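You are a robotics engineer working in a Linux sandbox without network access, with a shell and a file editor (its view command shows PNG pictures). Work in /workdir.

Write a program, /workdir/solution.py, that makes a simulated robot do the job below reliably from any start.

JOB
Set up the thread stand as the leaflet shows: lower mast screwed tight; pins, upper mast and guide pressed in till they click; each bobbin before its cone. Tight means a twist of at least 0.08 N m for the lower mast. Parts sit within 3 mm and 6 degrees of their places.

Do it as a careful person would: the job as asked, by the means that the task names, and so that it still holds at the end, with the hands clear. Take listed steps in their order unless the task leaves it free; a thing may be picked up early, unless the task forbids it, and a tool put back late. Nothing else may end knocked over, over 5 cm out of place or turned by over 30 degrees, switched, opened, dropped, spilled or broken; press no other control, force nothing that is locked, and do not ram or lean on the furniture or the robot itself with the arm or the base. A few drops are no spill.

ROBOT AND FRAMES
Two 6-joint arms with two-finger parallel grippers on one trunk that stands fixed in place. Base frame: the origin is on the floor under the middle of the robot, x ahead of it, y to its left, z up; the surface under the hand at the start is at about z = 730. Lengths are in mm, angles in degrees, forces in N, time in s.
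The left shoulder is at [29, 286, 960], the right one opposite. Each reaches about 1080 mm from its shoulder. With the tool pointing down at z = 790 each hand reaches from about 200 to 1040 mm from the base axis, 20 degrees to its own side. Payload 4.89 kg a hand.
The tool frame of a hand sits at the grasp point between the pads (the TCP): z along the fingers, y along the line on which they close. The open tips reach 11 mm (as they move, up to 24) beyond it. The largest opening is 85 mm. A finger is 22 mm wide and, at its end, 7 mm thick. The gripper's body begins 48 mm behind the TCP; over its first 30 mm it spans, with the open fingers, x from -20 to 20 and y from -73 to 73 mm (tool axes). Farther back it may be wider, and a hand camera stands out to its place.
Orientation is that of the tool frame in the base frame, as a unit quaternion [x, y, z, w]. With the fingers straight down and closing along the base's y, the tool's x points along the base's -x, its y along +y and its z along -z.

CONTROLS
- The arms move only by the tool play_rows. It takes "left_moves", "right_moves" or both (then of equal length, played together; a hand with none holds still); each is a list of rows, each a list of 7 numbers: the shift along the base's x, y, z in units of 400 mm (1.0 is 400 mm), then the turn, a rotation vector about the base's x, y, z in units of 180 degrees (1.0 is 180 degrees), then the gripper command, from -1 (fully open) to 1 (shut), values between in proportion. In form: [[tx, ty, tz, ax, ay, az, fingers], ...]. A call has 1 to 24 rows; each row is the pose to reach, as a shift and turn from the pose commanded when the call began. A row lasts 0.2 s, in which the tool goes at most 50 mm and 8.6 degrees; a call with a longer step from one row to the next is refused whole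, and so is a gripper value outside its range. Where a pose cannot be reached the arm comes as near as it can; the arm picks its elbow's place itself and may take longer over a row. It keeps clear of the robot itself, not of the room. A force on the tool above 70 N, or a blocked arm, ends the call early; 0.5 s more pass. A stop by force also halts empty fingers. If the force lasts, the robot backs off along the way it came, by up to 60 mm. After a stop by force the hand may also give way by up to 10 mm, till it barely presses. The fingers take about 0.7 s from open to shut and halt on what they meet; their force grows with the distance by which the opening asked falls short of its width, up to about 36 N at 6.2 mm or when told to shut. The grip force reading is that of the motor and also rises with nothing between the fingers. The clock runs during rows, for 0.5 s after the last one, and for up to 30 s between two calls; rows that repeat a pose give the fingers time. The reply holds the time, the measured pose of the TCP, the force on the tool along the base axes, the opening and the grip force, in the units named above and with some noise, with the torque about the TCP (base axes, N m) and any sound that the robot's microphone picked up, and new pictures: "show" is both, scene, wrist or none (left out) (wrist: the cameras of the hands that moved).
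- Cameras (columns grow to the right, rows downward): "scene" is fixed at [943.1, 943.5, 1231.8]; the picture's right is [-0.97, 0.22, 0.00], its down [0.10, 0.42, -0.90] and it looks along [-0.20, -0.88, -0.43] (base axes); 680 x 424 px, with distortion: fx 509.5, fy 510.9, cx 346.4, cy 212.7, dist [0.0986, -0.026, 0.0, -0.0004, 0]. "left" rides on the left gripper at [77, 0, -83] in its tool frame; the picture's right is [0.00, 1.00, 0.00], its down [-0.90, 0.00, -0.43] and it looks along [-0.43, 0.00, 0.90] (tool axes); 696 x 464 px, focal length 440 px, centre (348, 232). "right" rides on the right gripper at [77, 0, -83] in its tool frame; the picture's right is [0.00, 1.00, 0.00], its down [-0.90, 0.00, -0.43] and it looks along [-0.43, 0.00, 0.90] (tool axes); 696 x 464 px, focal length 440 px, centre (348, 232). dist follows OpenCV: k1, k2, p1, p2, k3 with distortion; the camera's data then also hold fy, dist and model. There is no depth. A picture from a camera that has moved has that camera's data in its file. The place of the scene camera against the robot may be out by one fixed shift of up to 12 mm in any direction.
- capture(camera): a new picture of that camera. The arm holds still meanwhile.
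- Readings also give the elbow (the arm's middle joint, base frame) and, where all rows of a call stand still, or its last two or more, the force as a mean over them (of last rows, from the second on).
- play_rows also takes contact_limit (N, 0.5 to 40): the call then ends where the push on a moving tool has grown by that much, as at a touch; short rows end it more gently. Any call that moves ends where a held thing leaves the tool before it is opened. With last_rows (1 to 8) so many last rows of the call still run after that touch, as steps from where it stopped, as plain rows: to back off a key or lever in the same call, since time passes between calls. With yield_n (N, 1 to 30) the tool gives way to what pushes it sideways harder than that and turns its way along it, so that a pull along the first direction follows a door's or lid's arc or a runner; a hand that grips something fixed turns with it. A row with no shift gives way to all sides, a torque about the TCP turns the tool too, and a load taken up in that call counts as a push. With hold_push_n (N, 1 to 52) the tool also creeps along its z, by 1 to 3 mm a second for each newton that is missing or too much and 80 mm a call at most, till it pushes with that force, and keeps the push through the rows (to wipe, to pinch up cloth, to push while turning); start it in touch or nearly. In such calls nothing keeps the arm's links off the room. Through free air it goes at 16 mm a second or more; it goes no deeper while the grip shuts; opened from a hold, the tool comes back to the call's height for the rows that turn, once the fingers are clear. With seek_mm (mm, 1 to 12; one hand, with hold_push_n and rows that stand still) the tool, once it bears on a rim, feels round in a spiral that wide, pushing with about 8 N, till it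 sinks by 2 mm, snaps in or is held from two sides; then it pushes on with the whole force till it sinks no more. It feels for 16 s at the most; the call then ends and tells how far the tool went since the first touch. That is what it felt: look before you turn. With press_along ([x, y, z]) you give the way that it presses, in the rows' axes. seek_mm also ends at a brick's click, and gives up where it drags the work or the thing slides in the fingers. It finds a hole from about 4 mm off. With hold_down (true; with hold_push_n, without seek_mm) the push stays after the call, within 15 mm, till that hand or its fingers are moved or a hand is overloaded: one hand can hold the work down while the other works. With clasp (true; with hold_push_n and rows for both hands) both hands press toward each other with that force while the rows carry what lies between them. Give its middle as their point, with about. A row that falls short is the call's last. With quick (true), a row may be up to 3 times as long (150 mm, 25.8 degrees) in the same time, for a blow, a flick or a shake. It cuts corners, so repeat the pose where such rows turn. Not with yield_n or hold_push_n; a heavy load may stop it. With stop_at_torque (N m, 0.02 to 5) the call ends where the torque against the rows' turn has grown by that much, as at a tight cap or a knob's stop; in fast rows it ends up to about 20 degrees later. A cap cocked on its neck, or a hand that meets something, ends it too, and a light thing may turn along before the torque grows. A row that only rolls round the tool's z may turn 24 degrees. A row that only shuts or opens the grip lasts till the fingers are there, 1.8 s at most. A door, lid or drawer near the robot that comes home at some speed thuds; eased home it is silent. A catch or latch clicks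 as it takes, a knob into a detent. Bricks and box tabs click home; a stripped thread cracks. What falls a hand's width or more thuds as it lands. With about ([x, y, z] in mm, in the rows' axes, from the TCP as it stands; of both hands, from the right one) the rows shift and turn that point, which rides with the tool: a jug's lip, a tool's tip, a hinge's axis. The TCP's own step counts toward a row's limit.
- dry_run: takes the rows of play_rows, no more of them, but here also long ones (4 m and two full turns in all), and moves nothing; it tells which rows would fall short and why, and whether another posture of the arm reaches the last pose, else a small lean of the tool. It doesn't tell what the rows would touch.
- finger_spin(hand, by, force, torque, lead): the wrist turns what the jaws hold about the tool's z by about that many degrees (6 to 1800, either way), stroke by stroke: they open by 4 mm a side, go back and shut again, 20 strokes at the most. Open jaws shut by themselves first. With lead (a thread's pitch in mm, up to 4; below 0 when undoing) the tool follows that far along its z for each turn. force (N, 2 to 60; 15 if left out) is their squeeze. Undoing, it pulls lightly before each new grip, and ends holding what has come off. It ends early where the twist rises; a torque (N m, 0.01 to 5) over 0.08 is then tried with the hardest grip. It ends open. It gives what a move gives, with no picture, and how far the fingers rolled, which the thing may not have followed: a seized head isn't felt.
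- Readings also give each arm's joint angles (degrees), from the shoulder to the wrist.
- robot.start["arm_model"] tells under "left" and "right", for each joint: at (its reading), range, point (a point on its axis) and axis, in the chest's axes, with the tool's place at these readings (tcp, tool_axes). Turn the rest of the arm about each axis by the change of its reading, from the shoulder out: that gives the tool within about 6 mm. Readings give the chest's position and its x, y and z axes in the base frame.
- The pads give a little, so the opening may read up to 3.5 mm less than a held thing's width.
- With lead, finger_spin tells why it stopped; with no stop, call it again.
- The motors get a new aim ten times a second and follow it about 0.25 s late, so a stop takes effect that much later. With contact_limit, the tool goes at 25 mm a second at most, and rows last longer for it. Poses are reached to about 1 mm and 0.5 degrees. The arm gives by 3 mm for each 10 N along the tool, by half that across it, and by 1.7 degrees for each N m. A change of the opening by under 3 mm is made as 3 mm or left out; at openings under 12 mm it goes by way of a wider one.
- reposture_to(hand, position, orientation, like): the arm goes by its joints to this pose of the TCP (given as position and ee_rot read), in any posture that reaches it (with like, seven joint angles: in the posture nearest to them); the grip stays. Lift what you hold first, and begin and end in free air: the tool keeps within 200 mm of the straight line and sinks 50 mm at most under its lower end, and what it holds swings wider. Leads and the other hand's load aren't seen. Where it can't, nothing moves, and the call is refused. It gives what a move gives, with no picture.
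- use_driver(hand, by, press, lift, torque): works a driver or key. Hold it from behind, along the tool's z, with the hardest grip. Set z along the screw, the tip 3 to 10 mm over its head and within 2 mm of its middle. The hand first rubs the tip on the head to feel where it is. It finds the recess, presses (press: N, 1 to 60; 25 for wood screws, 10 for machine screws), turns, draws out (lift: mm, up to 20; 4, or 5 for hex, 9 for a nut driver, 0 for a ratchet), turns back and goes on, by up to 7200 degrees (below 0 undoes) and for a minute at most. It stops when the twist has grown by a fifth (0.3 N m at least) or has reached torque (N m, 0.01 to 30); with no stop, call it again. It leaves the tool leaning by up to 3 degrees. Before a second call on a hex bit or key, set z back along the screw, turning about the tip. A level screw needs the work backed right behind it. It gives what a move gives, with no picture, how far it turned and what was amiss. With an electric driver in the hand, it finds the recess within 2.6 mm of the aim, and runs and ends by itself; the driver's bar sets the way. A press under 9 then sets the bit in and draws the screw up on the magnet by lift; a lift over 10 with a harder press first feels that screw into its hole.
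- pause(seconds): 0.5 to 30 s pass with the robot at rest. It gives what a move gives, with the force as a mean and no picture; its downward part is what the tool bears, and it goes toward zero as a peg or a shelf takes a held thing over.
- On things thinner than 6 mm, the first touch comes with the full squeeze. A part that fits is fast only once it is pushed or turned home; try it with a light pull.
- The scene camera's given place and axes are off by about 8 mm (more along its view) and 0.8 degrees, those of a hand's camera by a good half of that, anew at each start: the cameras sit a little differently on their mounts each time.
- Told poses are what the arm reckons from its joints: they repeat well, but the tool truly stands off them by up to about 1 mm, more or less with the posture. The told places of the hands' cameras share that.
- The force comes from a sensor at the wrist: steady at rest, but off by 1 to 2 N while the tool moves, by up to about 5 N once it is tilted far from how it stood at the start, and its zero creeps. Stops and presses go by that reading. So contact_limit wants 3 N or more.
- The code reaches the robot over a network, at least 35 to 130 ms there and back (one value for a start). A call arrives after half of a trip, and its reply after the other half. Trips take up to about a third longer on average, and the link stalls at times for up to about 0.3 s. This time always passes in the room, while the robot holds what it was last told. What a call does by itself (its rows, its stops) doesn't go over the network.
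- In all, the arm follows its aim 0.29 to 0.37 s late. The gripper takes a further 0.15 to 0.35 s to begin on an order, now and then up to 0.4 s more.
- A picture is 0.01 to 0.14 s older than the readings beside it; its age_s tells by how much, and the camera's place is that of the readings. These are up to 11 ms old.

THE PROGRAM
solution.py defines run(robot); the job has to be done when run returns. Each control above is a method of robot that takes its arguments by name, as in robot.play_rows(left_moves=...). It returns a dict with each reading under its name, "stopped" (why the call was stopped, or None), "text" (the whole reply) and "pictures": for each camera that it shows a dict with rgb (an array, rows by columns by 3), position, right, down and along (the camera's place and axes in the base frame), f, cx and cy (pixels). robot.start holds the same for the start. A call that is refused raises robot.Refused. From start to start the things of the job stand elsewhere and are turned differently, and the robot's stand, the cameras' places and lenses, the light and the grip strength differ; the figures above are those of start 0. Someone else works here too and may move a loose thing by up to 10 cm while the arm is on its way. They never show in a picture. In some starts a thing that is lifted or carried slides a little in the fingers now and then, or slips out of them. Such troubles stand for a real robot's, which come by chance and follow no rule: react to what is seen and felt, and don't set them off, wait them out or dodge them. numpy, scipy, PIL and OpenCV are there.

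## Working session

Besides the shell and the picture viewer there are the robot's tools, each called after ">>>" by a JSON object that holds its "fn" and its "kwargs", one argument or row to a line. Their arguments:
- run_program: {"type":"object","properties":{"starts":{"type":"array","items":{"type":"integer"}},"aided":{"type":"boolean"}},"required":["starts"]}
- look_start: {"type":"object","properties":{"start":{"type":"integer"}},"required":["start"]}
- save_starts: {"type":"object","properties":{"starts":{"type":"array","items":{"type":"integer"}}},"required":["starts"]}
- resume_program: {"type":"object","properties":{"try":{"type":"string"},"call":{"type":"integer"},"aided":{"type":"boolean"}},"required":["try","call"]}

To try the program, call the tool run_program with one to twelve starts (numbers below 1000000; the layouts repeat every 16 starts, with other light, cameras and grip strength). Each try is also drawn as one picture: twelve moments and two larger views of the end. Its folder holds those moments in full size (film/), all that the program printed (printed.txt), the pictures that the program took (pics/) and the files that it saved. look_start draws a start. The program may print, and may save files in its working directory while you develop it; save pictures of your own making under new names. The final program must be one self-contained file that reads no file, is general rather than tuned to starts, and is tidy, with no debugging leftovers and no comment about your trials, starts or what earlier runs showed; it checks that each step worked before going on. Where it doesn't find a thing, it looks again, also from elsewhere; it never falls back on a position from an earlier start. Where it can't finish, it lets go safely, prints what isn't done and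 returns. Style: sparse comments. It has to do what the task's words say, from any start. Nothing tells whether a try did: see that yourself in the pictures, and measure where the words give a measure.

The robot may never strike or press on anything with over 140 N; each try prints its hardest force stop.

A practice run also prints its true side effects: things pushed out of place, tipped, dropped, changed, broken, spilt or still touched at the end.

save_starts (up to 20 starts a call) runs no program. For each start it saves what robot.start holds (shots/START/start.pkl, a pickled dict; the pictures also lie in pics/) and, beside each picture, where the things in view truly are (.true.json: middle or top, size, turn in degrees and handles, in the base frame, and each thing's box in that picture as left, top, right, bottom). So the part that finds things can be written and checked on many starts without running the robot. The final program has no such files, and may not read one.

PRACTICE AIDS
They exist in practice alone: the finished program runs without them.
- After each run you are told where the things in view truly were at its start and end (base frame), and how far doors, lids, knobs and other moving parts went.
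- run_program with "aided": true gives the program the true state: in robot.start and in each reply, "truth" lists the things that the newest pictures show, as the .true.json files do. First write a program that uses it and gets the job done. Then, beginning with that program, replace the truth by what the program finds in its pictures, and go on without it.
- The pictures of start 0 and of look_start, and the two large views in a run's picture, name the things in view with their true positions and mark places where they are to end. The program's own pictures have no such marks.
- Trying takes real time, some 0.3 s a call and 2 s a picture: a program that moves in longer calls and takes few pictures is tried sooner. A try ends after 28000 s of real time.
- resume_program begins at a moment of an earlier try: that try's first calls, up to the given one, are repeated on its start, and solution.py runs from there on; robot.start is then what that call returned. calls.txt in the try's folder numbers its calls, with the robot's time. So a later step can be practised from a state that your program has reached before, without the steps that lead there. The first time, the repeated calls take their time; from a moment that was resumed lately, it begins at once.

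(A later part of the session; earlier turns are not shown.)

```bash
cd /workdir && cat src/10_geometry.py src/20_shapes.py
```

```text
"""Sets up the thread stand in the leaflet's order, by sight (hand cameras), touch and sound.

Lengths are in mm and angles in degrees. Poses are 4 x 4 matrices. The stand's frame lies on top of
its base, x along the row of pins and y towards the mast. A part's frame lies at its foot, z up.
"""
from contextlib import suppress
from dataclasses import dataclass
from functools import lru_cache
from itertools import islice, product

import cv2
import numpy as np
from numpy.linalg import inv, norm
from scipy.spatial.transform import Rotation

X, Y, Z = np.eye(3)


def unit(v):
    return v / np.maximum(norm(v, axis=-1, keepdims=True), 1e-9)


def pose(place=(0, 0, 0), axes=np.eye(3)):
    T = np.eye(4)
    T[:3, :3], T[:3, 3] = axes, place
    return T


def shift(x=0, y=0, z=0):
    return pose((x, y, z))


def turn(axis, degrees):
    return pose(axes=Rotation.from_rotvec(np.radians(degrees) * np.asarray(axis)).as_matrix())


def moved(T, by):
    return pose(T[:3, 3] + by, T[:3, :3])


def twisted(T, twist):
    """T shifted by twist[:3] and turned about its own origin by twist[3:] (radians)."""
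    return pose(T[:3, 3] + twist[:3], Rotation.from_rotvec(twist[3:]).as_matrix() @ T[:3, :3])


def twist_between(A, B):
    return np.r_[B[:3, 3] - A[:3, 3], Rotation.from_matrix(B[:3, :3] @ A[:3, :3].T).as_rotvec()]


def apply(T, points):
    return np.asarray(points, float) @ T[:3, :3].T + T[:3, 3]


def angle(a, b):
    return np.degrees(np.arctan2(norm(np.cross(a, b)), np.dot(a, b)))


def heading(v):
    return np.degrees(np.arctan2(v[1], v[0]))


def wrap(degrees):
    return (degrees + 180) % 360 - 180


def aligned(T, axis):
    """T turned the shortest way so that its z lies along axis."""
    return twisted(T, np.r_[0, 0, 0, unit(np.cross(T[:3, 2], axis)) * np.radians(angle(T[:3, 2], axis))])


def grid(*axes):
    return np.stack(np.meshgrid(*axes, indexing="ij"), -1).reshape(-1, len(axes)).astype(float)


SPINS = np.array([turn(Z, spin) for spin in range(0, 360, 15)])


# ---------------------------------------------------------------- the parts

class Turned:
    """A body of revolution. profile: (radius, height) from foot to top; rims: the circles that show as edges."""

    def __init__(self, profile, rims=(), place=np.eye(4)):
        self.radii, self.heights = np.array(profile, float).T
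        self.rims, self.place, self.back = rims, place, inv(place)
        self.walls = [(a, b) for a, b in zip(profile, profile[1:]) if b[1] > a[1]]
        self.levels = np.concatenate([np.linspace(a[1] + 0.3, b[1] - 0.3, 4) for a, b in self.walls])

    def hides(self, points, eye):
        """Tries each line of sight at some levels and where it passes nearest to the axis."""
        points = apply(self.back, points)
        ray = apply(self.back, eye) - points + 1e-6
        nearest = -np.sum((points * ray)[:, :2], 1) / np.sum(ray[:, :2] ** 2, 1)
        f = np.clip(np.c_[nearest, (self.levels - points[:, 2:]) / ray[:, 2:]], 0, 1)
        x, y, z = points.T[..., None] + f * ray.T[..., None]
        inside = np.hypot(x, y) < np.interp(z, self.heights, self.radii, 0, 0) - 0.3
        return np.any(inside & (f * norm(ray, axis=1)[:, None] > 0.8), 1)

    def outline(self, eye):
        """Points on the rims and flanks as seen from eye, and the edges' directions there."""
        eye = apply(inv(self.place), eye)
        near = unit(eye * [1, 1, 0] + 1e-6 * X)
        across = np.cross(Z, near)
        points, ways = [np.zeros((0, 3))], [np.zeros((0, 3))]
        for r, z in self.rims:
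            t = np.linspace(0, 2 * np.pi, int(np.clip(3 * r, 16, 40)), endpoint=False)[:, None]
            points.append(z * Z + r * (np.cos(t) * near + np.sin(t) * across))
            ways.append(np.cos(t) * across - np.sin(t) * near)
        for (r0, z0), (r1, z1) in self.walls:
            cos = (r0 + (r1 - r0) * (eye[2] - z0) / (z1 - z0)) / max(eye @ near, 1e-3)
            count = int(min((z1 - z0) * unit(eye - z0 * Z) @ near / 2, 5 * r0, 20))
            for side in (-1, 1) if count > 1 and abs(cos) < 0.9 else ():
                out = cos * near + side * np.sqrt(1 - cos ** 2) * across
                way = (z1 - z0) * Z + (r1 - r0) * out
                points.append(z0 * Z + r0 * out + np.linspace(0, 1, count + 2)[1:-1, None] * way)
                ways.append(np.tile(unit(way), (count, 1)))
        return apply(self.place, np.vstack(points)), np.vstack(ways) @ self.place[:3, :3].T

    def solids(self):
        for (r0, z0), (r1, z1) in self.walls:
            cuts = np.linspace(0, 1, 1 + max(1, int(np.ceil(abs(r1 - r0) / 2.5))))
            for f0, f1 in zip(cuts, cuts[1:]):
                r = max(r0 + f0 * (r1 - r0), r0 + f1 * (r1 - r0))
                yield self.place @ shift(z=z0 + (f0 + f1) / 2 * (z1 - z0)), (r, 0, (f1 - f0) * (z1 - z0) / 2)


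class Lines:
    """Flat rectangles (left, right, front, back) and circles (x, y, radius) in the plane z = 0."""

    def __init__(self, rectangles=(), circles=(), spacing=6):
        points, ways = [], []
        for x0, x1, y0, y1 in rectangles:
            for way, line in ((X, grid(np.arange(x0 + 12, x1 - 11, spacing), [y0, y1], [0])),
                              (Y, grid([x0, x1], np.arange(y0 + 12, y1 - 11, spacing), [0]))):
                points.append(line)
                ways.append(np.tile(way, (len(line), 1)))
        t = np.linspace(0, 2 * np.pi, 20, endpoint=False)[:, None]
        for x, y, r in circles:
            points.append([x, y, 0] + r * (np.cos(t) * X + np.sin(t) * Y))
            ways.append(np.cos(t) * Y - np.sin(t) * X)
        self.points, self.ways = np.vstack(points), np.vstack(ways)

    def outline(self, eye):
        return self.points, self.ways


class Shape:
    def __init__(self, *pieces):
        self.pieces = pieces
        self.solids = [solid for piece in pieces for solid in piece.solids()]
        balls = []
        for place, (r, _, half) in self.solids:
            ring = [(0, 0)] if r < 8 else [(r - 3) * turn(Z, a)[:2, 0] for a in range(0, 360, 45)]
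            for z in np.linspace(-half, half, 2 + int(half / 5)) * max(0, 1 - 3 / half):
                balls += [[*apply(place, [x, y, z]), min(r, 3)] for x, y in ring]
        self.balls = np.array(balls)
        self.middle = self.balls[:, :3].mean(0)
        self.size = norm(self.balls[:, :3] - self.middle, axis=1).max() + 3
        self.top = pieces[0].heights[-1]

    def balls_at(self, T):
        return np.c_[apply(T, self.balls[:, :3]), self.balls[:, 3]]

    def outline(self, eye):
        points, ways = map(np.vstack, zip(*(piece.outline(eye) for piece in self.pieces)))
        shown = ~np.any([piece.hides(points, eye) for piece in self.pieces], 0)
        return points[shown], ways[shown]


class Band:
    """A polished rod on its side. Its flanks mirror the mat, so it shows as a light band along its axis, and by its ends."""

    def __init__(self, radius, length):
        self.radius = radius
        self.points = np.vstack([grid([0], [0], np.arange(5, length - 4, 4)), grid([0] * 3, [0], [0.3, length - 0.3])])
        self.inner = (self.points[:, 2:] > 1) & (self.points[:, 2:] < length - 1)

    def outline(self, eye):
        return self.points, np.where(self.inner, Z, unit(np.cross(Z, eye)))


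class Sheet:
    """A thin upright or leaning sheet, from its foot's middle along y, as something that only hides."""

    def __init__(self, half_width, length):
        self.half = np.array([half_width, length / 2])
        self.pieces, self.middle, self.size = [self], length / 2 * Y, norm(self.half)

    def hides(self, points, eye):
        crossing = points + (eye - points) * (points[:, 2:] / (points[:, 2:] - eye[2] + 1e-9))
        return (points[:, 2] * eye[2] < 0) & np.all(abs(crossing - self.middle)[:, :2] < self.half, 1)


def in_sight(points, eye, things):
    """Which of the points none of the things (shape, pose) hides."""
    shown, rays = np.ones(len(points), bool), unit(points - eye)
    for shape, T in things:
        if len(points) and norm(np.cross(rays, apply(T, shape.middle) - eye), axis=1).min() < shape.size:
            back = inv(T)
            for piece in shape.pieces:
                shown &= ~piece.hides(apply(back, points), apply(back, eye))
    return shown


def solids_of(things):
    return [(T @ place, half) for shape, T in things for place, half in shape.solids]


def box(x0, x1, y0, y1, z0, z1, frame=np.eye(4)):
    """A solid is a pose and half sizes; a half size of zero in y makes it a cylinder."""
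    return frame @ shift((x0 + x1) / 2, (y0 + y1) / 2, (z0 + z1) / 2), ((x1 - x0) / 2, (y1 - y0) / 2, (z1 - z0) / 2)


ROW, STUD_Y, PEG_Y = (-80, 0, 80), 54, -52
BASE_HEIGHT, MAT_HEIGHT, TABLE_Z = 16, 8.5, 730
BASE_GILDING = Lines([(-117.5, 117.5, -67.5, 67.5)], [(x, 0, 8.25) for x in ROW])
MAT_EDGES = Lines([(-422, 422, -157, 157)], spacing=12)
STUD = Shape(Turned([(4, 0), (4, 13.5)], [(3.3, 13.5)]))
PEG = Shape(Turned([(2.7, 0), (2.7, 15)], [(2.3, 15)]))
PIN_CUP, MAST_CUP = (Shape(Turned([(11, 0), (11, top)], [(11, 0), (11, top)])) for top in (21.5, 17.7))
LEAFLET, LEAFLET_PLACE = Sheet(213, 302), shift(0, 171, -8) @ turn(X, 60)
RED, CREAM, TEAL = (-0.55, 0.9, -0.18), (0.45, 0.16, -0.25), (0.1, -0.43, -0.15)
WHITE, BLACK, STEEL, BRASSY = (0.5, 0.12, -0.15), (-0.75, 0.18, -0.15), (0, 0.15, -0.12), (0, 0.17, -0.3)


@dataclass(eq=False)
class Kind:
    name: str
    shape: Shape
    colour: tuple       # log green, log red/green and log blue/green, less those of the mat
    hold: float         # the height on its axis at which it is gripped
    depth: float        # how far the fingertips go beyond that
    lying: float        # its tilt when it lies on its side
    travel: float       # how far it slides from first touch to its seat
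    click: float = 0    # the push that snaps it in, if it snaps
    rack: Shape = None  # what it is stored in or on
    thread: float = 0   # how much of the travel is made by screwing
    brim: float = 0     # the height of a flange or arm that the closing fingertips must pass above

    def __post_init__(self):
        self.stored = Shape(*self.shape.pieces, *self.rack.pieces) if self.rack else self.shape

    @property
    def width(self):
        body = self.shape.pieces[0]
        return 2 * np.interp(self.hold - self.depth, body.heights, body.radii)


@dataclass(eq=False)
class Part:
    kind: Kind
    pose: np.ndarray = None     # None while it is held or missing
    seated: bool = False


@dataclass
class Load:
    part: Part
    inside: np.ndarray          # the part's pose in the tool frame
    width: float

    @property
    def hold(self):
        """The height on the part's axis that is nearest to the pads."""
        return apply(inv(self.inside), 14 * Z)[2]

    def balls(self):
        return self.part.kind.shape.balls_at(self.inside)


CONE = Shape(Turned([(23, 0), (27.1, 10), (18.5, 86), (17.1, 87.9), (8.6, 88.7), (8.6, 95)], [(27.1, 10), (17.1, 87.9), (8.6, 95), (5.7, 95)]))
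BOBBIN = Shape(Turned([(9.75, 0), (9.75, 11.2)], [(9.75, 1), (9.75, 10.9), (4, 10.9)]))
LOWER_MAST = Kind("lower mast", Shape(Turned([(12.7, 0), (12.7, 16), (7, 16), (7, 100)], [(12.7, 0), (12.7, 16), (7, 16), (7, 100), (4.3, 100)])),
                  BRASSY, hold=82, depth=12, lying=93.5, travel=13.5, rack=STUD, thread=4)
PIN = Kind("pin", Shape(Turned([(4, 0), (4, 124.7), (2.7, 126)], [(3.9, 0.5), (4, 124.7), (2.7, 126)])),
           STEEL, hold=112, depth=10, lying=90, travel=12, click=21, rack=PIN_CUP)
LYING_PIN = Band(4, 126)
HOLDER = Kind("cone holder", Shape(Turned([(24.2, 0), (24.2, 3), (15, 3), (11.5, 39.7)], [(24.2, 0), (24.2, 3), (4.1, 39.7)])),
              WHITE, hold=30, depth=8, lying=109, travel=114)
CONES = [Kind(f"{name} cone", CONE, colour, hold=70, depth=12, lying=97, travel=110)
         for name, colour in (("red", RED), ("cream", CREAM), ("teal", TEAL))]
CAP = Kind("cap", Shape(Turned([(13.9, 0), (13.9, 2.3), (8.4, 2.3), (8.4, 18.7), (4, 21)], [(13.9, 0), (13.9, 2.3), (8.4, 18.7)])),
           BLACK, hold=15, depth=9, lying=109, travel=15, brim=2.3)
BOBBINS = [Kind(f"{name} bobbin", BOBBIN, colour, hold=6, depth=3.5, lying=90, travel=15)
           for name, colour in (("red", RED), ("cream", CREAM), ("teal", TEAL))]
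UPPER_MAST = Kind("upper mast", Shape(Turned([(3.9, 0), (3.9, 20), (6.9, 20), (6.9, 32), (5, 32), (5, 104), (3.4, 104), (3.4, 115), (2.3, 116)],
                                             [(3.9, 1), (6.9, 20), (6.9, 32), (5, 32), (5, 104), (3.4, 115), (2.3, 116)])),
                  STEEL, hold=90, depth=10, lying=91.4, travel=19, click=24, rack=MAST_CUP)
GUIDE = Kind("guide", Shape(Turned([(8, 0), (8, 16), (4, 18)], [(8, 16)]),
                            Turned([(1.9, 8), (1.9, 45)], place=shift(z=2) @ turn(X, 90)),
                            *[Turned([(1.9, 9), (1.9, 71)], place=shift(0, -54, 2) @ turn(Y, a)) for a in (90, -90)],
                            *[Turned([(8.6, 0), (8.6, 3.7)], [(8.6, 3.7), (4.2, 3.7)], shift(x, -54)) for x in ROW]),
             (0.3, 0.12, -0.12), hold=11.5, depth=6, lying=165, travel=12, click=30, brim=3.5)

# The leaflet's steps: what goes where in the stand's frame.
STEPS = [(LOWER_MAST, (0, STUD_Y, 0)),
         *[(PIN, (x, 0, -12)) for x in ROW],
         *[(HOLDER, (x, 0, 0)) for x in ROW],
         *[(cone, (x, 0, 4)) for cone, x in zip(CONES, ROW)],
         *[(CAP, (x, 0, 99)) for x in ROW],
         *[(bobbin, (x, PEG_Y, 0)) for bobbin, x in zip(BOBBINS, ROW)],
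         (UPPER_MAST, (0, STUD_Y, 81)),
         (GUIDE, (0, STUD_Y, 185))]
```

```bash
cd /workdir && cat src/30_arm.py src/40_room.py
```

```text
# ---------------------------------------------------------------- the robot

FINGERS_DOWN = turn(Y, 180)
CAMERA = shift(77.1, 0, -82.6) @ turn(Y, -25.4) @ turn(Z, 90)
WIDEST, PAD_HALF = 85, 11
UPPER_ARM, FOREARM, WRIST_ASIDE, WRIST_LINK, WRIST_TO_TCP = 425, 392, 134, 100, 242
SHOULDERS = {"left": np.array([60., 420, 960]), "right": np.array([60., -420, 960])}
ROW_MM, ROW_DEGREES, CALL_ROWS = 42, 8, 24
GIVE = 0.53                   # mm for each newton
STAND_OFF, SPARE = 70, 16     # how far back the hand takes its last look, and how much wider than a part it opens


class Lost(Exception):
    """A step went wrong in a way that a fresh look may mend."""


def tool_turn(yaw, tilt):
    """Fingers down, then tilted forward (the camera sinks), then turned about the vertical."""
    return turn(Z, yaw) @ turn(Y, -tilt) @ FINGERS_DOWN


def fingertip(opening):
    """How far the tips stand beyond the TCP: they swing on 57 mm links."""
    return 24 - 57.15 * (1 - np.cos(np.arcsin(opening / 114.3 - 0.103)))


@lru_cache
def hand_balls(opening):
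    """Balls (x, y, z, radius) in the tool frame that fill the gripper and its camera."""
    y, z = opening / 2, fingertip(opening)
    finger = np.vstack([
        grid([-11, 0, 11], [y, y + 6.5], [z], [0]),
        grid([-7.5, 0, 7.5], [y + 3.5], z - np.arange(4, 36, 6), [3.5]),
        grid([-4, 4], [y + 7], z - np.arange(15, 46, 8), [6]),
        *[grid([-7, 7], [(1 - f) * (y + 23) + f * (y / 10 + 60)], [(1 - f) * (z - 48) - f * 70], [10]) for f in (0, 0.33, 0.67, 1)],
        grid([-13, 0, 13], [y / 2 + 9], [z / 2 - 50], [7]),
        grid([-14, -7, 0, 7, 14], [0, 10, 20], [-54], [6]),
        grid([0], [8, 25], [-68, -86], [21]),
        grid([0], [48], [-74], [14]),
    ])
    flange = np.c_[31 * SPINS[::2, :2, 0], np.tile([-109, 8], (12, 1))]
    trunk = grid([0], [0], [-130, -155, -185, -215], [42])
    socket = grid([-38, -50], [-8, 8], [-87, -100, -113], [8])
    camera = [[45, 0, -117, 8], [56, 0, -112, 8], [66, 0, -107, 8], [85, 0, -97, 21]]
    return np.vstack([finger, finger * [1, -1, 1, 1], flange, trunk, socket, camera])


def posture(side, poses):
    """For tool poses (n, 4, 4): how near each is to the arm's limits (1 or more: beyond them), the last
    joint's angle, balls (n, k, 4) that fill the wrist and forearm, and the upper arm's ends (n, 2, 3)."""
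    mirror = np.array([1, 1 if side == "left" else -1, 1])
    tcp, x, z = (poses[:, :3, 3] - SHOULDERS[side]) * mirror, poses[:, :3, 0] * mirror, poses[:, :3, 2] * mirror
    wrist = tcp - WRIST_TO_TCP * z
    pan = np.arctan2(wrist[:, 1], wrist[:, 0]) + np.arcsin(np.minimum(WRIST_ASIDE / norm(wrist[:, :2], axis=1), 1))
    out = np.c_[np.cos(pan), np.sin(pan), 0 * pan]
    aside = np.cross(Z, out)
    link = unit(np.cross(z, aside))
    end = wrist - WRIST_LINK * link + WRIST_ASIDE * aside
    ahead, span = np.sum(end * out, 1), norm(end, axis=1)
    bend = np.arccos(np.clip((span ** 2 - UPPER_ARM ** 2 - FOREARM ** 2) / (2 * UPPER_ARM * FOREARM), -1, 1))
    lift = np.arctan2(ahead, end[:, 2]) - np.arctan2(FOREARM * np.sin(bend), UPPER_ARM + FOREARM * np.cos(bend))
    roll = np.degrees(np.arctan2(np.sum(np.cross(link, x) * z, 1), -np.sum(link * x, 1)))
    strain = np.max([(span - 740) / 72, (198 - span) / 50, (260 - ahead) / 170, (abs(roll) - 150) / 21,
                     (abs(np.sum(z * aside, 1)) - 0.7) / 0.23, 0 * span], axis=0)
    elbow = UPPER_ARM * (np.sin(lift)[:, None] * out + np.cos(lift)[:, None] * Z)
    middles = [wrist, wrist + 30 * link, end - WRIST_ASIDE * aside, end - 65 * aside, end, end + 30 * aside]
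    middles += [end + f * (elbow - end) for f in (0.2, 0.4, 0.6)]
    middles = np.stack(middles, 1) * mirror + SHOULDERS[side]
    upper = np.stack([-WRIST_ASIDE * aside, elbow - WRIST_ASIDE * aside], 1) * mirror + SHOULDERS[side]
    return strain, roll, np.concatenate([middles, np.full(middles.shape[:2] + (1,), 52.)], 2), upper


def line(start, goal, extra_turn=0):
    """Closely spaced poses from start to goal; extra_turn sends the hand the other way round."""
    yaw = wrap(2 * np.degrees(np.arctan2(*Rotation.from_matrix(goal[:3, :3] @ start[:3, :3].T).as_quat()[2:])))
    rest = twist_between(start, pose(goal[:3, 3], turn(Z, -yaw)[:3, :3] @ goal[:3, :3]))
    yaw = np.radians(yaw + extra_turn)
    f = np.linspace(0, 1, 2 + int(max(norm(rest[:3]) / 10, np.hypot(yaw, norm(rest[3:])) / 0.06)))[:, None]
    poses = np.tile(start, (len(f), 1, 1))
    poses[:, :3, :3] = (Rotation.from_rotvec(f * yaw * Z) * Rotation.from_rotvec(f * rest[3:])).as_matrix() @ start[:3, :3]
    poses[:, :3, 3] += f * rest[:3]
    return poses


def paced(path, step):
    """Poses for rows along a path (its start left out), easing in and out."""
    twists = [twist_between(A, B) for A, B in zip(path, path[1:])]
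    effort = np.cumsum([0] + [max(norm(t[:3]) / step, np.degrees(norm(t[3:])) / ROW_DEGREES, 1e-6) for t in twists])
    pace = np.ones(int(np.ceil(effort[-1])))
    if len(pace) > 2:
        pace = np.r_[0.5, pace[1:], 0.5]
    spots = np.interp(np.cumsum(pace)[:-1] / pace.sum() * effort[-1], effort, np.arange(len(path)))
    return [twisted(path[int(s)], s % 1 * twists[int(s)]) for s in spots] + [path[-1]]


class Hand:
    def __init__(self, robot, side):
        self.robot, self.side = robot, side
        self.mount = np.eye(4)      # the camera's true pose in its told one
        self.bias = np.zeros(6)     # the tool's pose by the last picture, less that by the readings
        self.calibrated = self.clicked = False
        self.load = None
        self.fingers = WIDEST
        self.note(robot.start)

    def note(self, reply, aim=None):
        """Takes in a reply. pose is where the tool is; aim is where it is told to be, and lies beyond in a push."""
        self.reply = reply
        self.clicked |= any(line.startswith("heard") and ("snap" in line or "click" in line) for line in reply["text"].splitlines())
        self.opening = reply[self.side + "_opening"]
        self.pose = twisted(pose(reply[self.side + "_position"], Rotation.from_quat(reply[self.side + "_ee_rot"]).as_matrix()), self.bias)
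        self.stopped = reply["stopped"] or ("out of reach" if "out of reach" in reply["text"] else None)
        self.aim = self.pose if aim is None or self.stopped else aim
        return reply

    def play(self, poses, **options):
        """Plays the poses as rows. Returns why they were stopped, or None."""
        for first in range(0, len(poses), CALL_ROWS):
            chunk = poses[first:first + CALL_ROWS]
            rows = [[*(twist_between(self.aim, T) / np.repeat([400, np.pi], 3)).tolist(), 1 - 2 * self.fingers / WIDEST] for T in chunk]
            try:
                self.note(self.robot.play_rows(**{self.side + "_moves": rows}, **options), None if "hold_push_n" in options else chunk[-1])
            except self.robot.Refused as refusal:
                raise Lost(f"a move was refused: {refusal}")
            if self.load and self.opening < self.load.width - 5:
                self.load = None
                raise Lost("it slipped out of the fingers")
            if self.stopped:
                break
        return self.stopped

    def follow(self, poses):
        """Moves through free air and lets the arm settle. If it meets something, it goes back a little."""
        trail = [self.aim] + poses
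        stopped = self.play(poses + poses[-1:])
        if stopped:
            here = np.argmin([norm(twist_between(T, self.pose) * np.repeat([1, 200], 3)) for T in trail])
            self.play(paced(line(self.aim, trail[max(here - 2, 0)]), 15))
        if stopped or norm(self.pose[:3, 3] - poses[-1][:3, 3]) > 6:
            raise Lost(f"the {self.side} arm fell short of its pose ({stopped})")

    def move(self, goal, step=15):
        self.follow(paced(line(self.aim, goal), step))

    def feel(self, by, force, step=2.5, first=0):
        """Shifts the aim slowly by this much, after a first small jump. True if the tool met something on the way."""
        poses = paced(line(moved(self.aim, first), moved(self.aim, first + by)), step)
        return bool(self.play(poses + poses[-1:], contact_limit=force))

    def push_down(self, way, force):
        """Lowers the tool by way and on, so that it pushes with this force on what stops it there or before."""
        self.feel((self.pose[2, 3] - self.aim[2, 3] - way - GIVE * force - 1) * Z, force, 1.5 if way < 20 else 5)

    def relax(self):
        if norm(self.aim[:3, 3] - self.pose[:3, 3]) > 2:
            self.play([moved(self.aim, self.pose[:3, 3] - self.aim[:3, 3])])

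    def set_fingers(self, opening):
        self.fingers = float(min(opening, WIDEST))
        if opening:
            self.load = None
        if abs(self.fingers - self.opening) > 3:
            self.play([self.aim])

    def back_off(self):
        self.relax()
        if self.fingers < 1 < self.opening:
            self.set_fingers(self.opening + SPARE)
        self.move(self.aim @ shift(z=-STAND_OFF), 12)

    def load_pose(self):
        return self.pose @ self.load.inside

    def balls(self, poses, opening=None, load=None):
        """Balls (n, k, 4) that fill hand, load and forearm at these poses."""
        own = hand_balls(max(self.opening, self.fingers) if opening is None else opening)
        if load is not None:
            own = np.vstack([own, load])
        middles = own[:, :3] @ poses[:, :3, :3].transpose(0, 2, 1) + poses[:, None, :3, 3]
        radii = np.broadcast_to(own[:, 3:], middles.shape[:2] + (1,))
        return np.concatenate([np.concatenate([middles, radii], 2), posture(self.side, poses)[2]], 1)

    def solids(self, T):
        """What the other arm must keep clear of when this one's tool is at T."""
        shoulder, elbow = posture(self.side, T[None])[3][0]
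        upper = aligned(pose((shoulder + elbow) / 2), elbow - shoulder), (110, 0, UPPER_ARM / 2 + 110)
        return [upper] + [(pose(b[:3]), (b[3] + 45, 0, b[3] + 45)) for b in self.balls(T[None])[0] if b[3] > 20]

    def snap(self):
        view = View(self.robot.capture(camera=self.side)["pictures"][self.side], self)
        self.bias += twist_between(self.pose, view.tool)
        self.pose = self.aim = view.tool
        return view


# ---------------------------------------------------------------- keeping clear

def clearance(balls, solids):
    """For balls (n, k, 4): the least gap to the solids, one figure for each of the n; 30 stands for any wider gap too."""
    gap = np.full(balls.shape[:2], 30.)
    lows, highs = balls.min(0), balls.max(0)
    middles, spans = (lows + highs)[:, :3].T / 2, (highs - lows)[:, :3].T / 2 + highs[:, 3] + 30
    for place, (hx, hy, hz) in solids:
        reach = abs(place[:3, :3]) @ [hx, hy or hx, hz]
        near = np.flatnonzero(np.all(abs(middles - place[:3, 3:]) < spans + reach[:, None], 0))
        if len(near):
            x, y, z = abs(np.moveaxis((balls[:, near, :3] - place[:3, 3]) @ place[:3, :3], 2, 0))
            q = np.array([x - hx, y - hy, z - hz] if hy else [np.sqrt(x * x + y * y) - hx, z - hz])
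            gap[:, near] = np.minimum(gap[:, near], norm(np.maximum(q, 0), axis=0) + np.minimum(q.max(0), 0) - balls[:, near, 3])
    return gap.min(1)


def furniture(mat):
    """The robot's own mount, the walls, and the leaflet that stands behind the mat."""
    solids = [box(-200, 170, -590, 590, 700, 802)] + [(pose(shoulder - 40 * Z), (85, 0, 125)) for shoulder in SHOULDERS.values()]
    solids += [box(-2000, 2000, 500, 900, -100, 1500, mat), box(1400, 1800, -2000, 2000, -100, 1500, mat)]
    return solids + [box(-195, 195, 250, 400, -20, 110, mat), box(-213, 213, 0, 302, -25, 2, mat @ LEAFLET_PLACE)]


def lifted(hand, T, height):
    """T raised to this height, and drawn in towards the shoulder if the arm could not reach it there."""
    T = moved(T, max(0, height - T[2, 3]) * Z)
    inward = unit((SHOULDERS[hand.side] - T[:3, 3]) * [1, 1, 0])
    options = np.array([moved(T, d * inward) for d in (0, 20, 40, 70, 100, 150, -40, -80)])
    return options[np.argmin(np.maximum(posture(hand.side, options)[0], 0.8))]


def swung(hand, path, drawn_in):
    """The path bent so that the wrist swings round the shoulder, drawn in by so much half way."""
    wrist = (path[:, :2, 3] - WRIST_TO_TCP * path[:, :2, 2] - SHOULDERS[hand.side][:2]) @ [1, 1j]
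    f = np.linspace(0, 1, len(path))
    radius = abs(wrist[0]) * (1 - f) + abs(wrist[-1]) * f - drawn_in * np.sin(np.pi * f)
    bent = radius * np.exp(1j * (np.angle(wrist[0]) * (1 - f) + np.angle(wrist[-1]) * f)) - wrist
    path = path.copy()
    path[:, :2, 3] += np.c_[bent.real, bent.imag]
    return path


def route(hand, goal, solids, lowest):
    """The lowest free way to goal (up, across, down) as poses for rows."""
    load = None if hand.load is None else hand.load.balls()

    def gaps(poses):
        return clearance(hand.balls(np.array(poses), load=load), solids)

    def workable(path):
        strain, roll, *_ = posture(hand.side, path)
        return strain.max() < max(1, strain[0] + 0.02) and np.abs(np.diff(roll)).max() < 40

    start_gap, goal_gap = gaps([hand.aim, goal])
    low = max(lowest, min(hand.aim[2, 3], goal[2, 3]))
    for margin in (20, 8, 2):
        for height in np.arange(low, 1180, 25):
            a, b = lifted(hand, hand.aim, height), lifted(hand, goal, height)
            straight = [line(a, b, extra) for extra in (0, 360, -360)]
            for across in filter(workable, straight + [swung(hand, p, d) for d in (0, 90, -70) for p in straight]):
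                legs = [line(hand.aim, a), across, line(b, goal)]
                path = np.concatenate(legs)
                away = norm(path[:, None, :3, 3] - [hand.aim[:3, 3], goal[:3, 3]], axis=2)
                wanted = np.minimum(margin, np.min([start_gap - 2, goal_gap - 2] + away * 0.08, 1))
                if workable(path) and np.all(gaps(path) >= wanted):
                    legs = [paced(leg, 30 if hand.load else ROW_MM) for leg in legs if np.ptp(leg, axis=0).max() > 1e-6]
                    return [T for leg in legs for T in leg + leg[-1:]] or [goal]
    raise Lost(f"no free way for the {hand.side} hand")


def viewpoints(hand, point, distance, solids, yaw=None, tilt=-15):
    """Free tool poses that have point in view, those first that come nearest to this yaw and tilt."""
    options = grid(np.arange(-180, 180, 15), [-28, -15, 0, 15, 30, 45], [0.8, 1, 1.25])
    poses = np.array([tool_turn((yaw or 0) + dy, t) for dy, t, _ in options])
    sight = CAMERA[:3, :3] @ unit(np.array([0, -0.1, 1]))
    poses[:, :3, 3] = point - distance * options[:, 2:] * (poses[:, :3, :3] @ sight) - poses[:, :3, :3] @ CAMERA[:3, 3]
    strain, roll, *_ = posture(hand.side, poses)
    turning = abs(roll - posture(hand.side, hand.aim[None])[1]) / 150 if yaw is None else abs(options[:, 0]) / 60
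    cost = turning + abs(options[:, 1] - tilt) / 15 + 5 * abs(options[:, 2] - 1) + strain
    poses = poses[[i for i in np.argsort(cost) if strain[i] < 0.85][:120]]
    return poses[clearance(hand.balls(poses, WIDEST), solids) > 20] if len(poses) else poses


@lru_cache
def grips(kind):
    """Ways to hold a part, the plainest first: a cost, and the tool's poses in the part's frame all round its axis."""
    body, options = kind.shape.pieces[0], []
    shoulder = body.heights[body.radii > kind.width / 4].max()
    for tilt in (*range(-60, 61, 10), *range(75, 136, 15), *range(-75, -136, -15)):
        shallowest = 1 if abs(tilt) > 45 and not kind.rack else max(-4.5, kind.hold + 3.2 - shoulder)
        lowerings = (0,) if abs(tilt) < 55 else range(0, kind.hold - 19, 18) if kind.rack else (0, -3) if kind.brim else (0,)
        options += [(abs(tilt - 2) / 20 + less / 4 + abs(lower) / 12, tilt, kind.depth - less, kind.hold - lower)
                    for less in ((0, 2, 3, 4, 5) if kind.depth < 7 else (0, 2, 4, 7, 10, 12, 14)) for lower in lowerings if kind.depth - less > shallowest]
    spins = SPINS[SPINS[:, 1, 0] > 0.2] if kind is GUIDE else SPINS    # the guide's arm stays in the camera's view
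    return [(cost, spins @ shift(z=hold) @ tool_turn(0, tilt) @ shift(z=depth - fingertip(kind.width)))
            for cost, tilt, depth, hold in sorted(options)]


def stance(hand, kind, place, grasps, rise, ground, solids, held):
    """For each grasp on a part at place: how awkward it is to come in, and to lift the part by rise (inf: not at all).
    A grip that is already made may use up the margins that were left in planning it."""
    tools = place @ grasps
    poses = np.array([tools @ shift(z=-d) for d in np.linspace(0, STAND_OFF, 4)] + [shift(z=h) @ tools for h in (rise / 2, rise + 10)])
    strain = posture(hand.side, poses.reshape(-1, 4, 4))[0].reshape(len(poses), -1).max(0)
    cost = np.where(strain < (0.97 if held else 0.9), 2 * strain ** 2, np.inf)
    if kind.rack and not held:
        # Tips that stop short of a lying rod's axis go on down to the ground, which takes level jaws.
        short = np.sum((grasps @ [0, 0, fingertip(kind.width), 1])[:, :2] * grasps[:, :2, 2], 1) < 2
        cost[short & (abs(tools[:, 2, 1]) > 0.13)] = np.inf
    own = [] if held else solids_of([(kind.shape, place)])
    for opening, margin in ((kind.width + 8, -1.5), (kind.width + SPARE, 1.5)):
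        if len(fine := np.flatnonzero(np.isfinite(cost))):
            balls = hand.balls(tools[fine], opening)
            cost[fine] += np.interp(clearance(balls, ground), (-2 if held else 1.4, 1.5), (8, 0), left=np.inf)
            cost[fine[clearance(balls, own) < margin]] = np.inf
    if len(fine := np.flatnonzero(np.isfinite(cost))):
        gap = clearance(hand.balls(poses[:, fine].reshape(-1, 4, 4), kind.width + SPARE), solids).reshape(len(poses), -1).min(0)
        cost[fine] += np.interp(gap, (0.5 if held else 2.4, 2.5, 4, 6, 9, 16), (9, 5, 3, 1.4, 0.6, 0), left=np.inf)
    return cost
```

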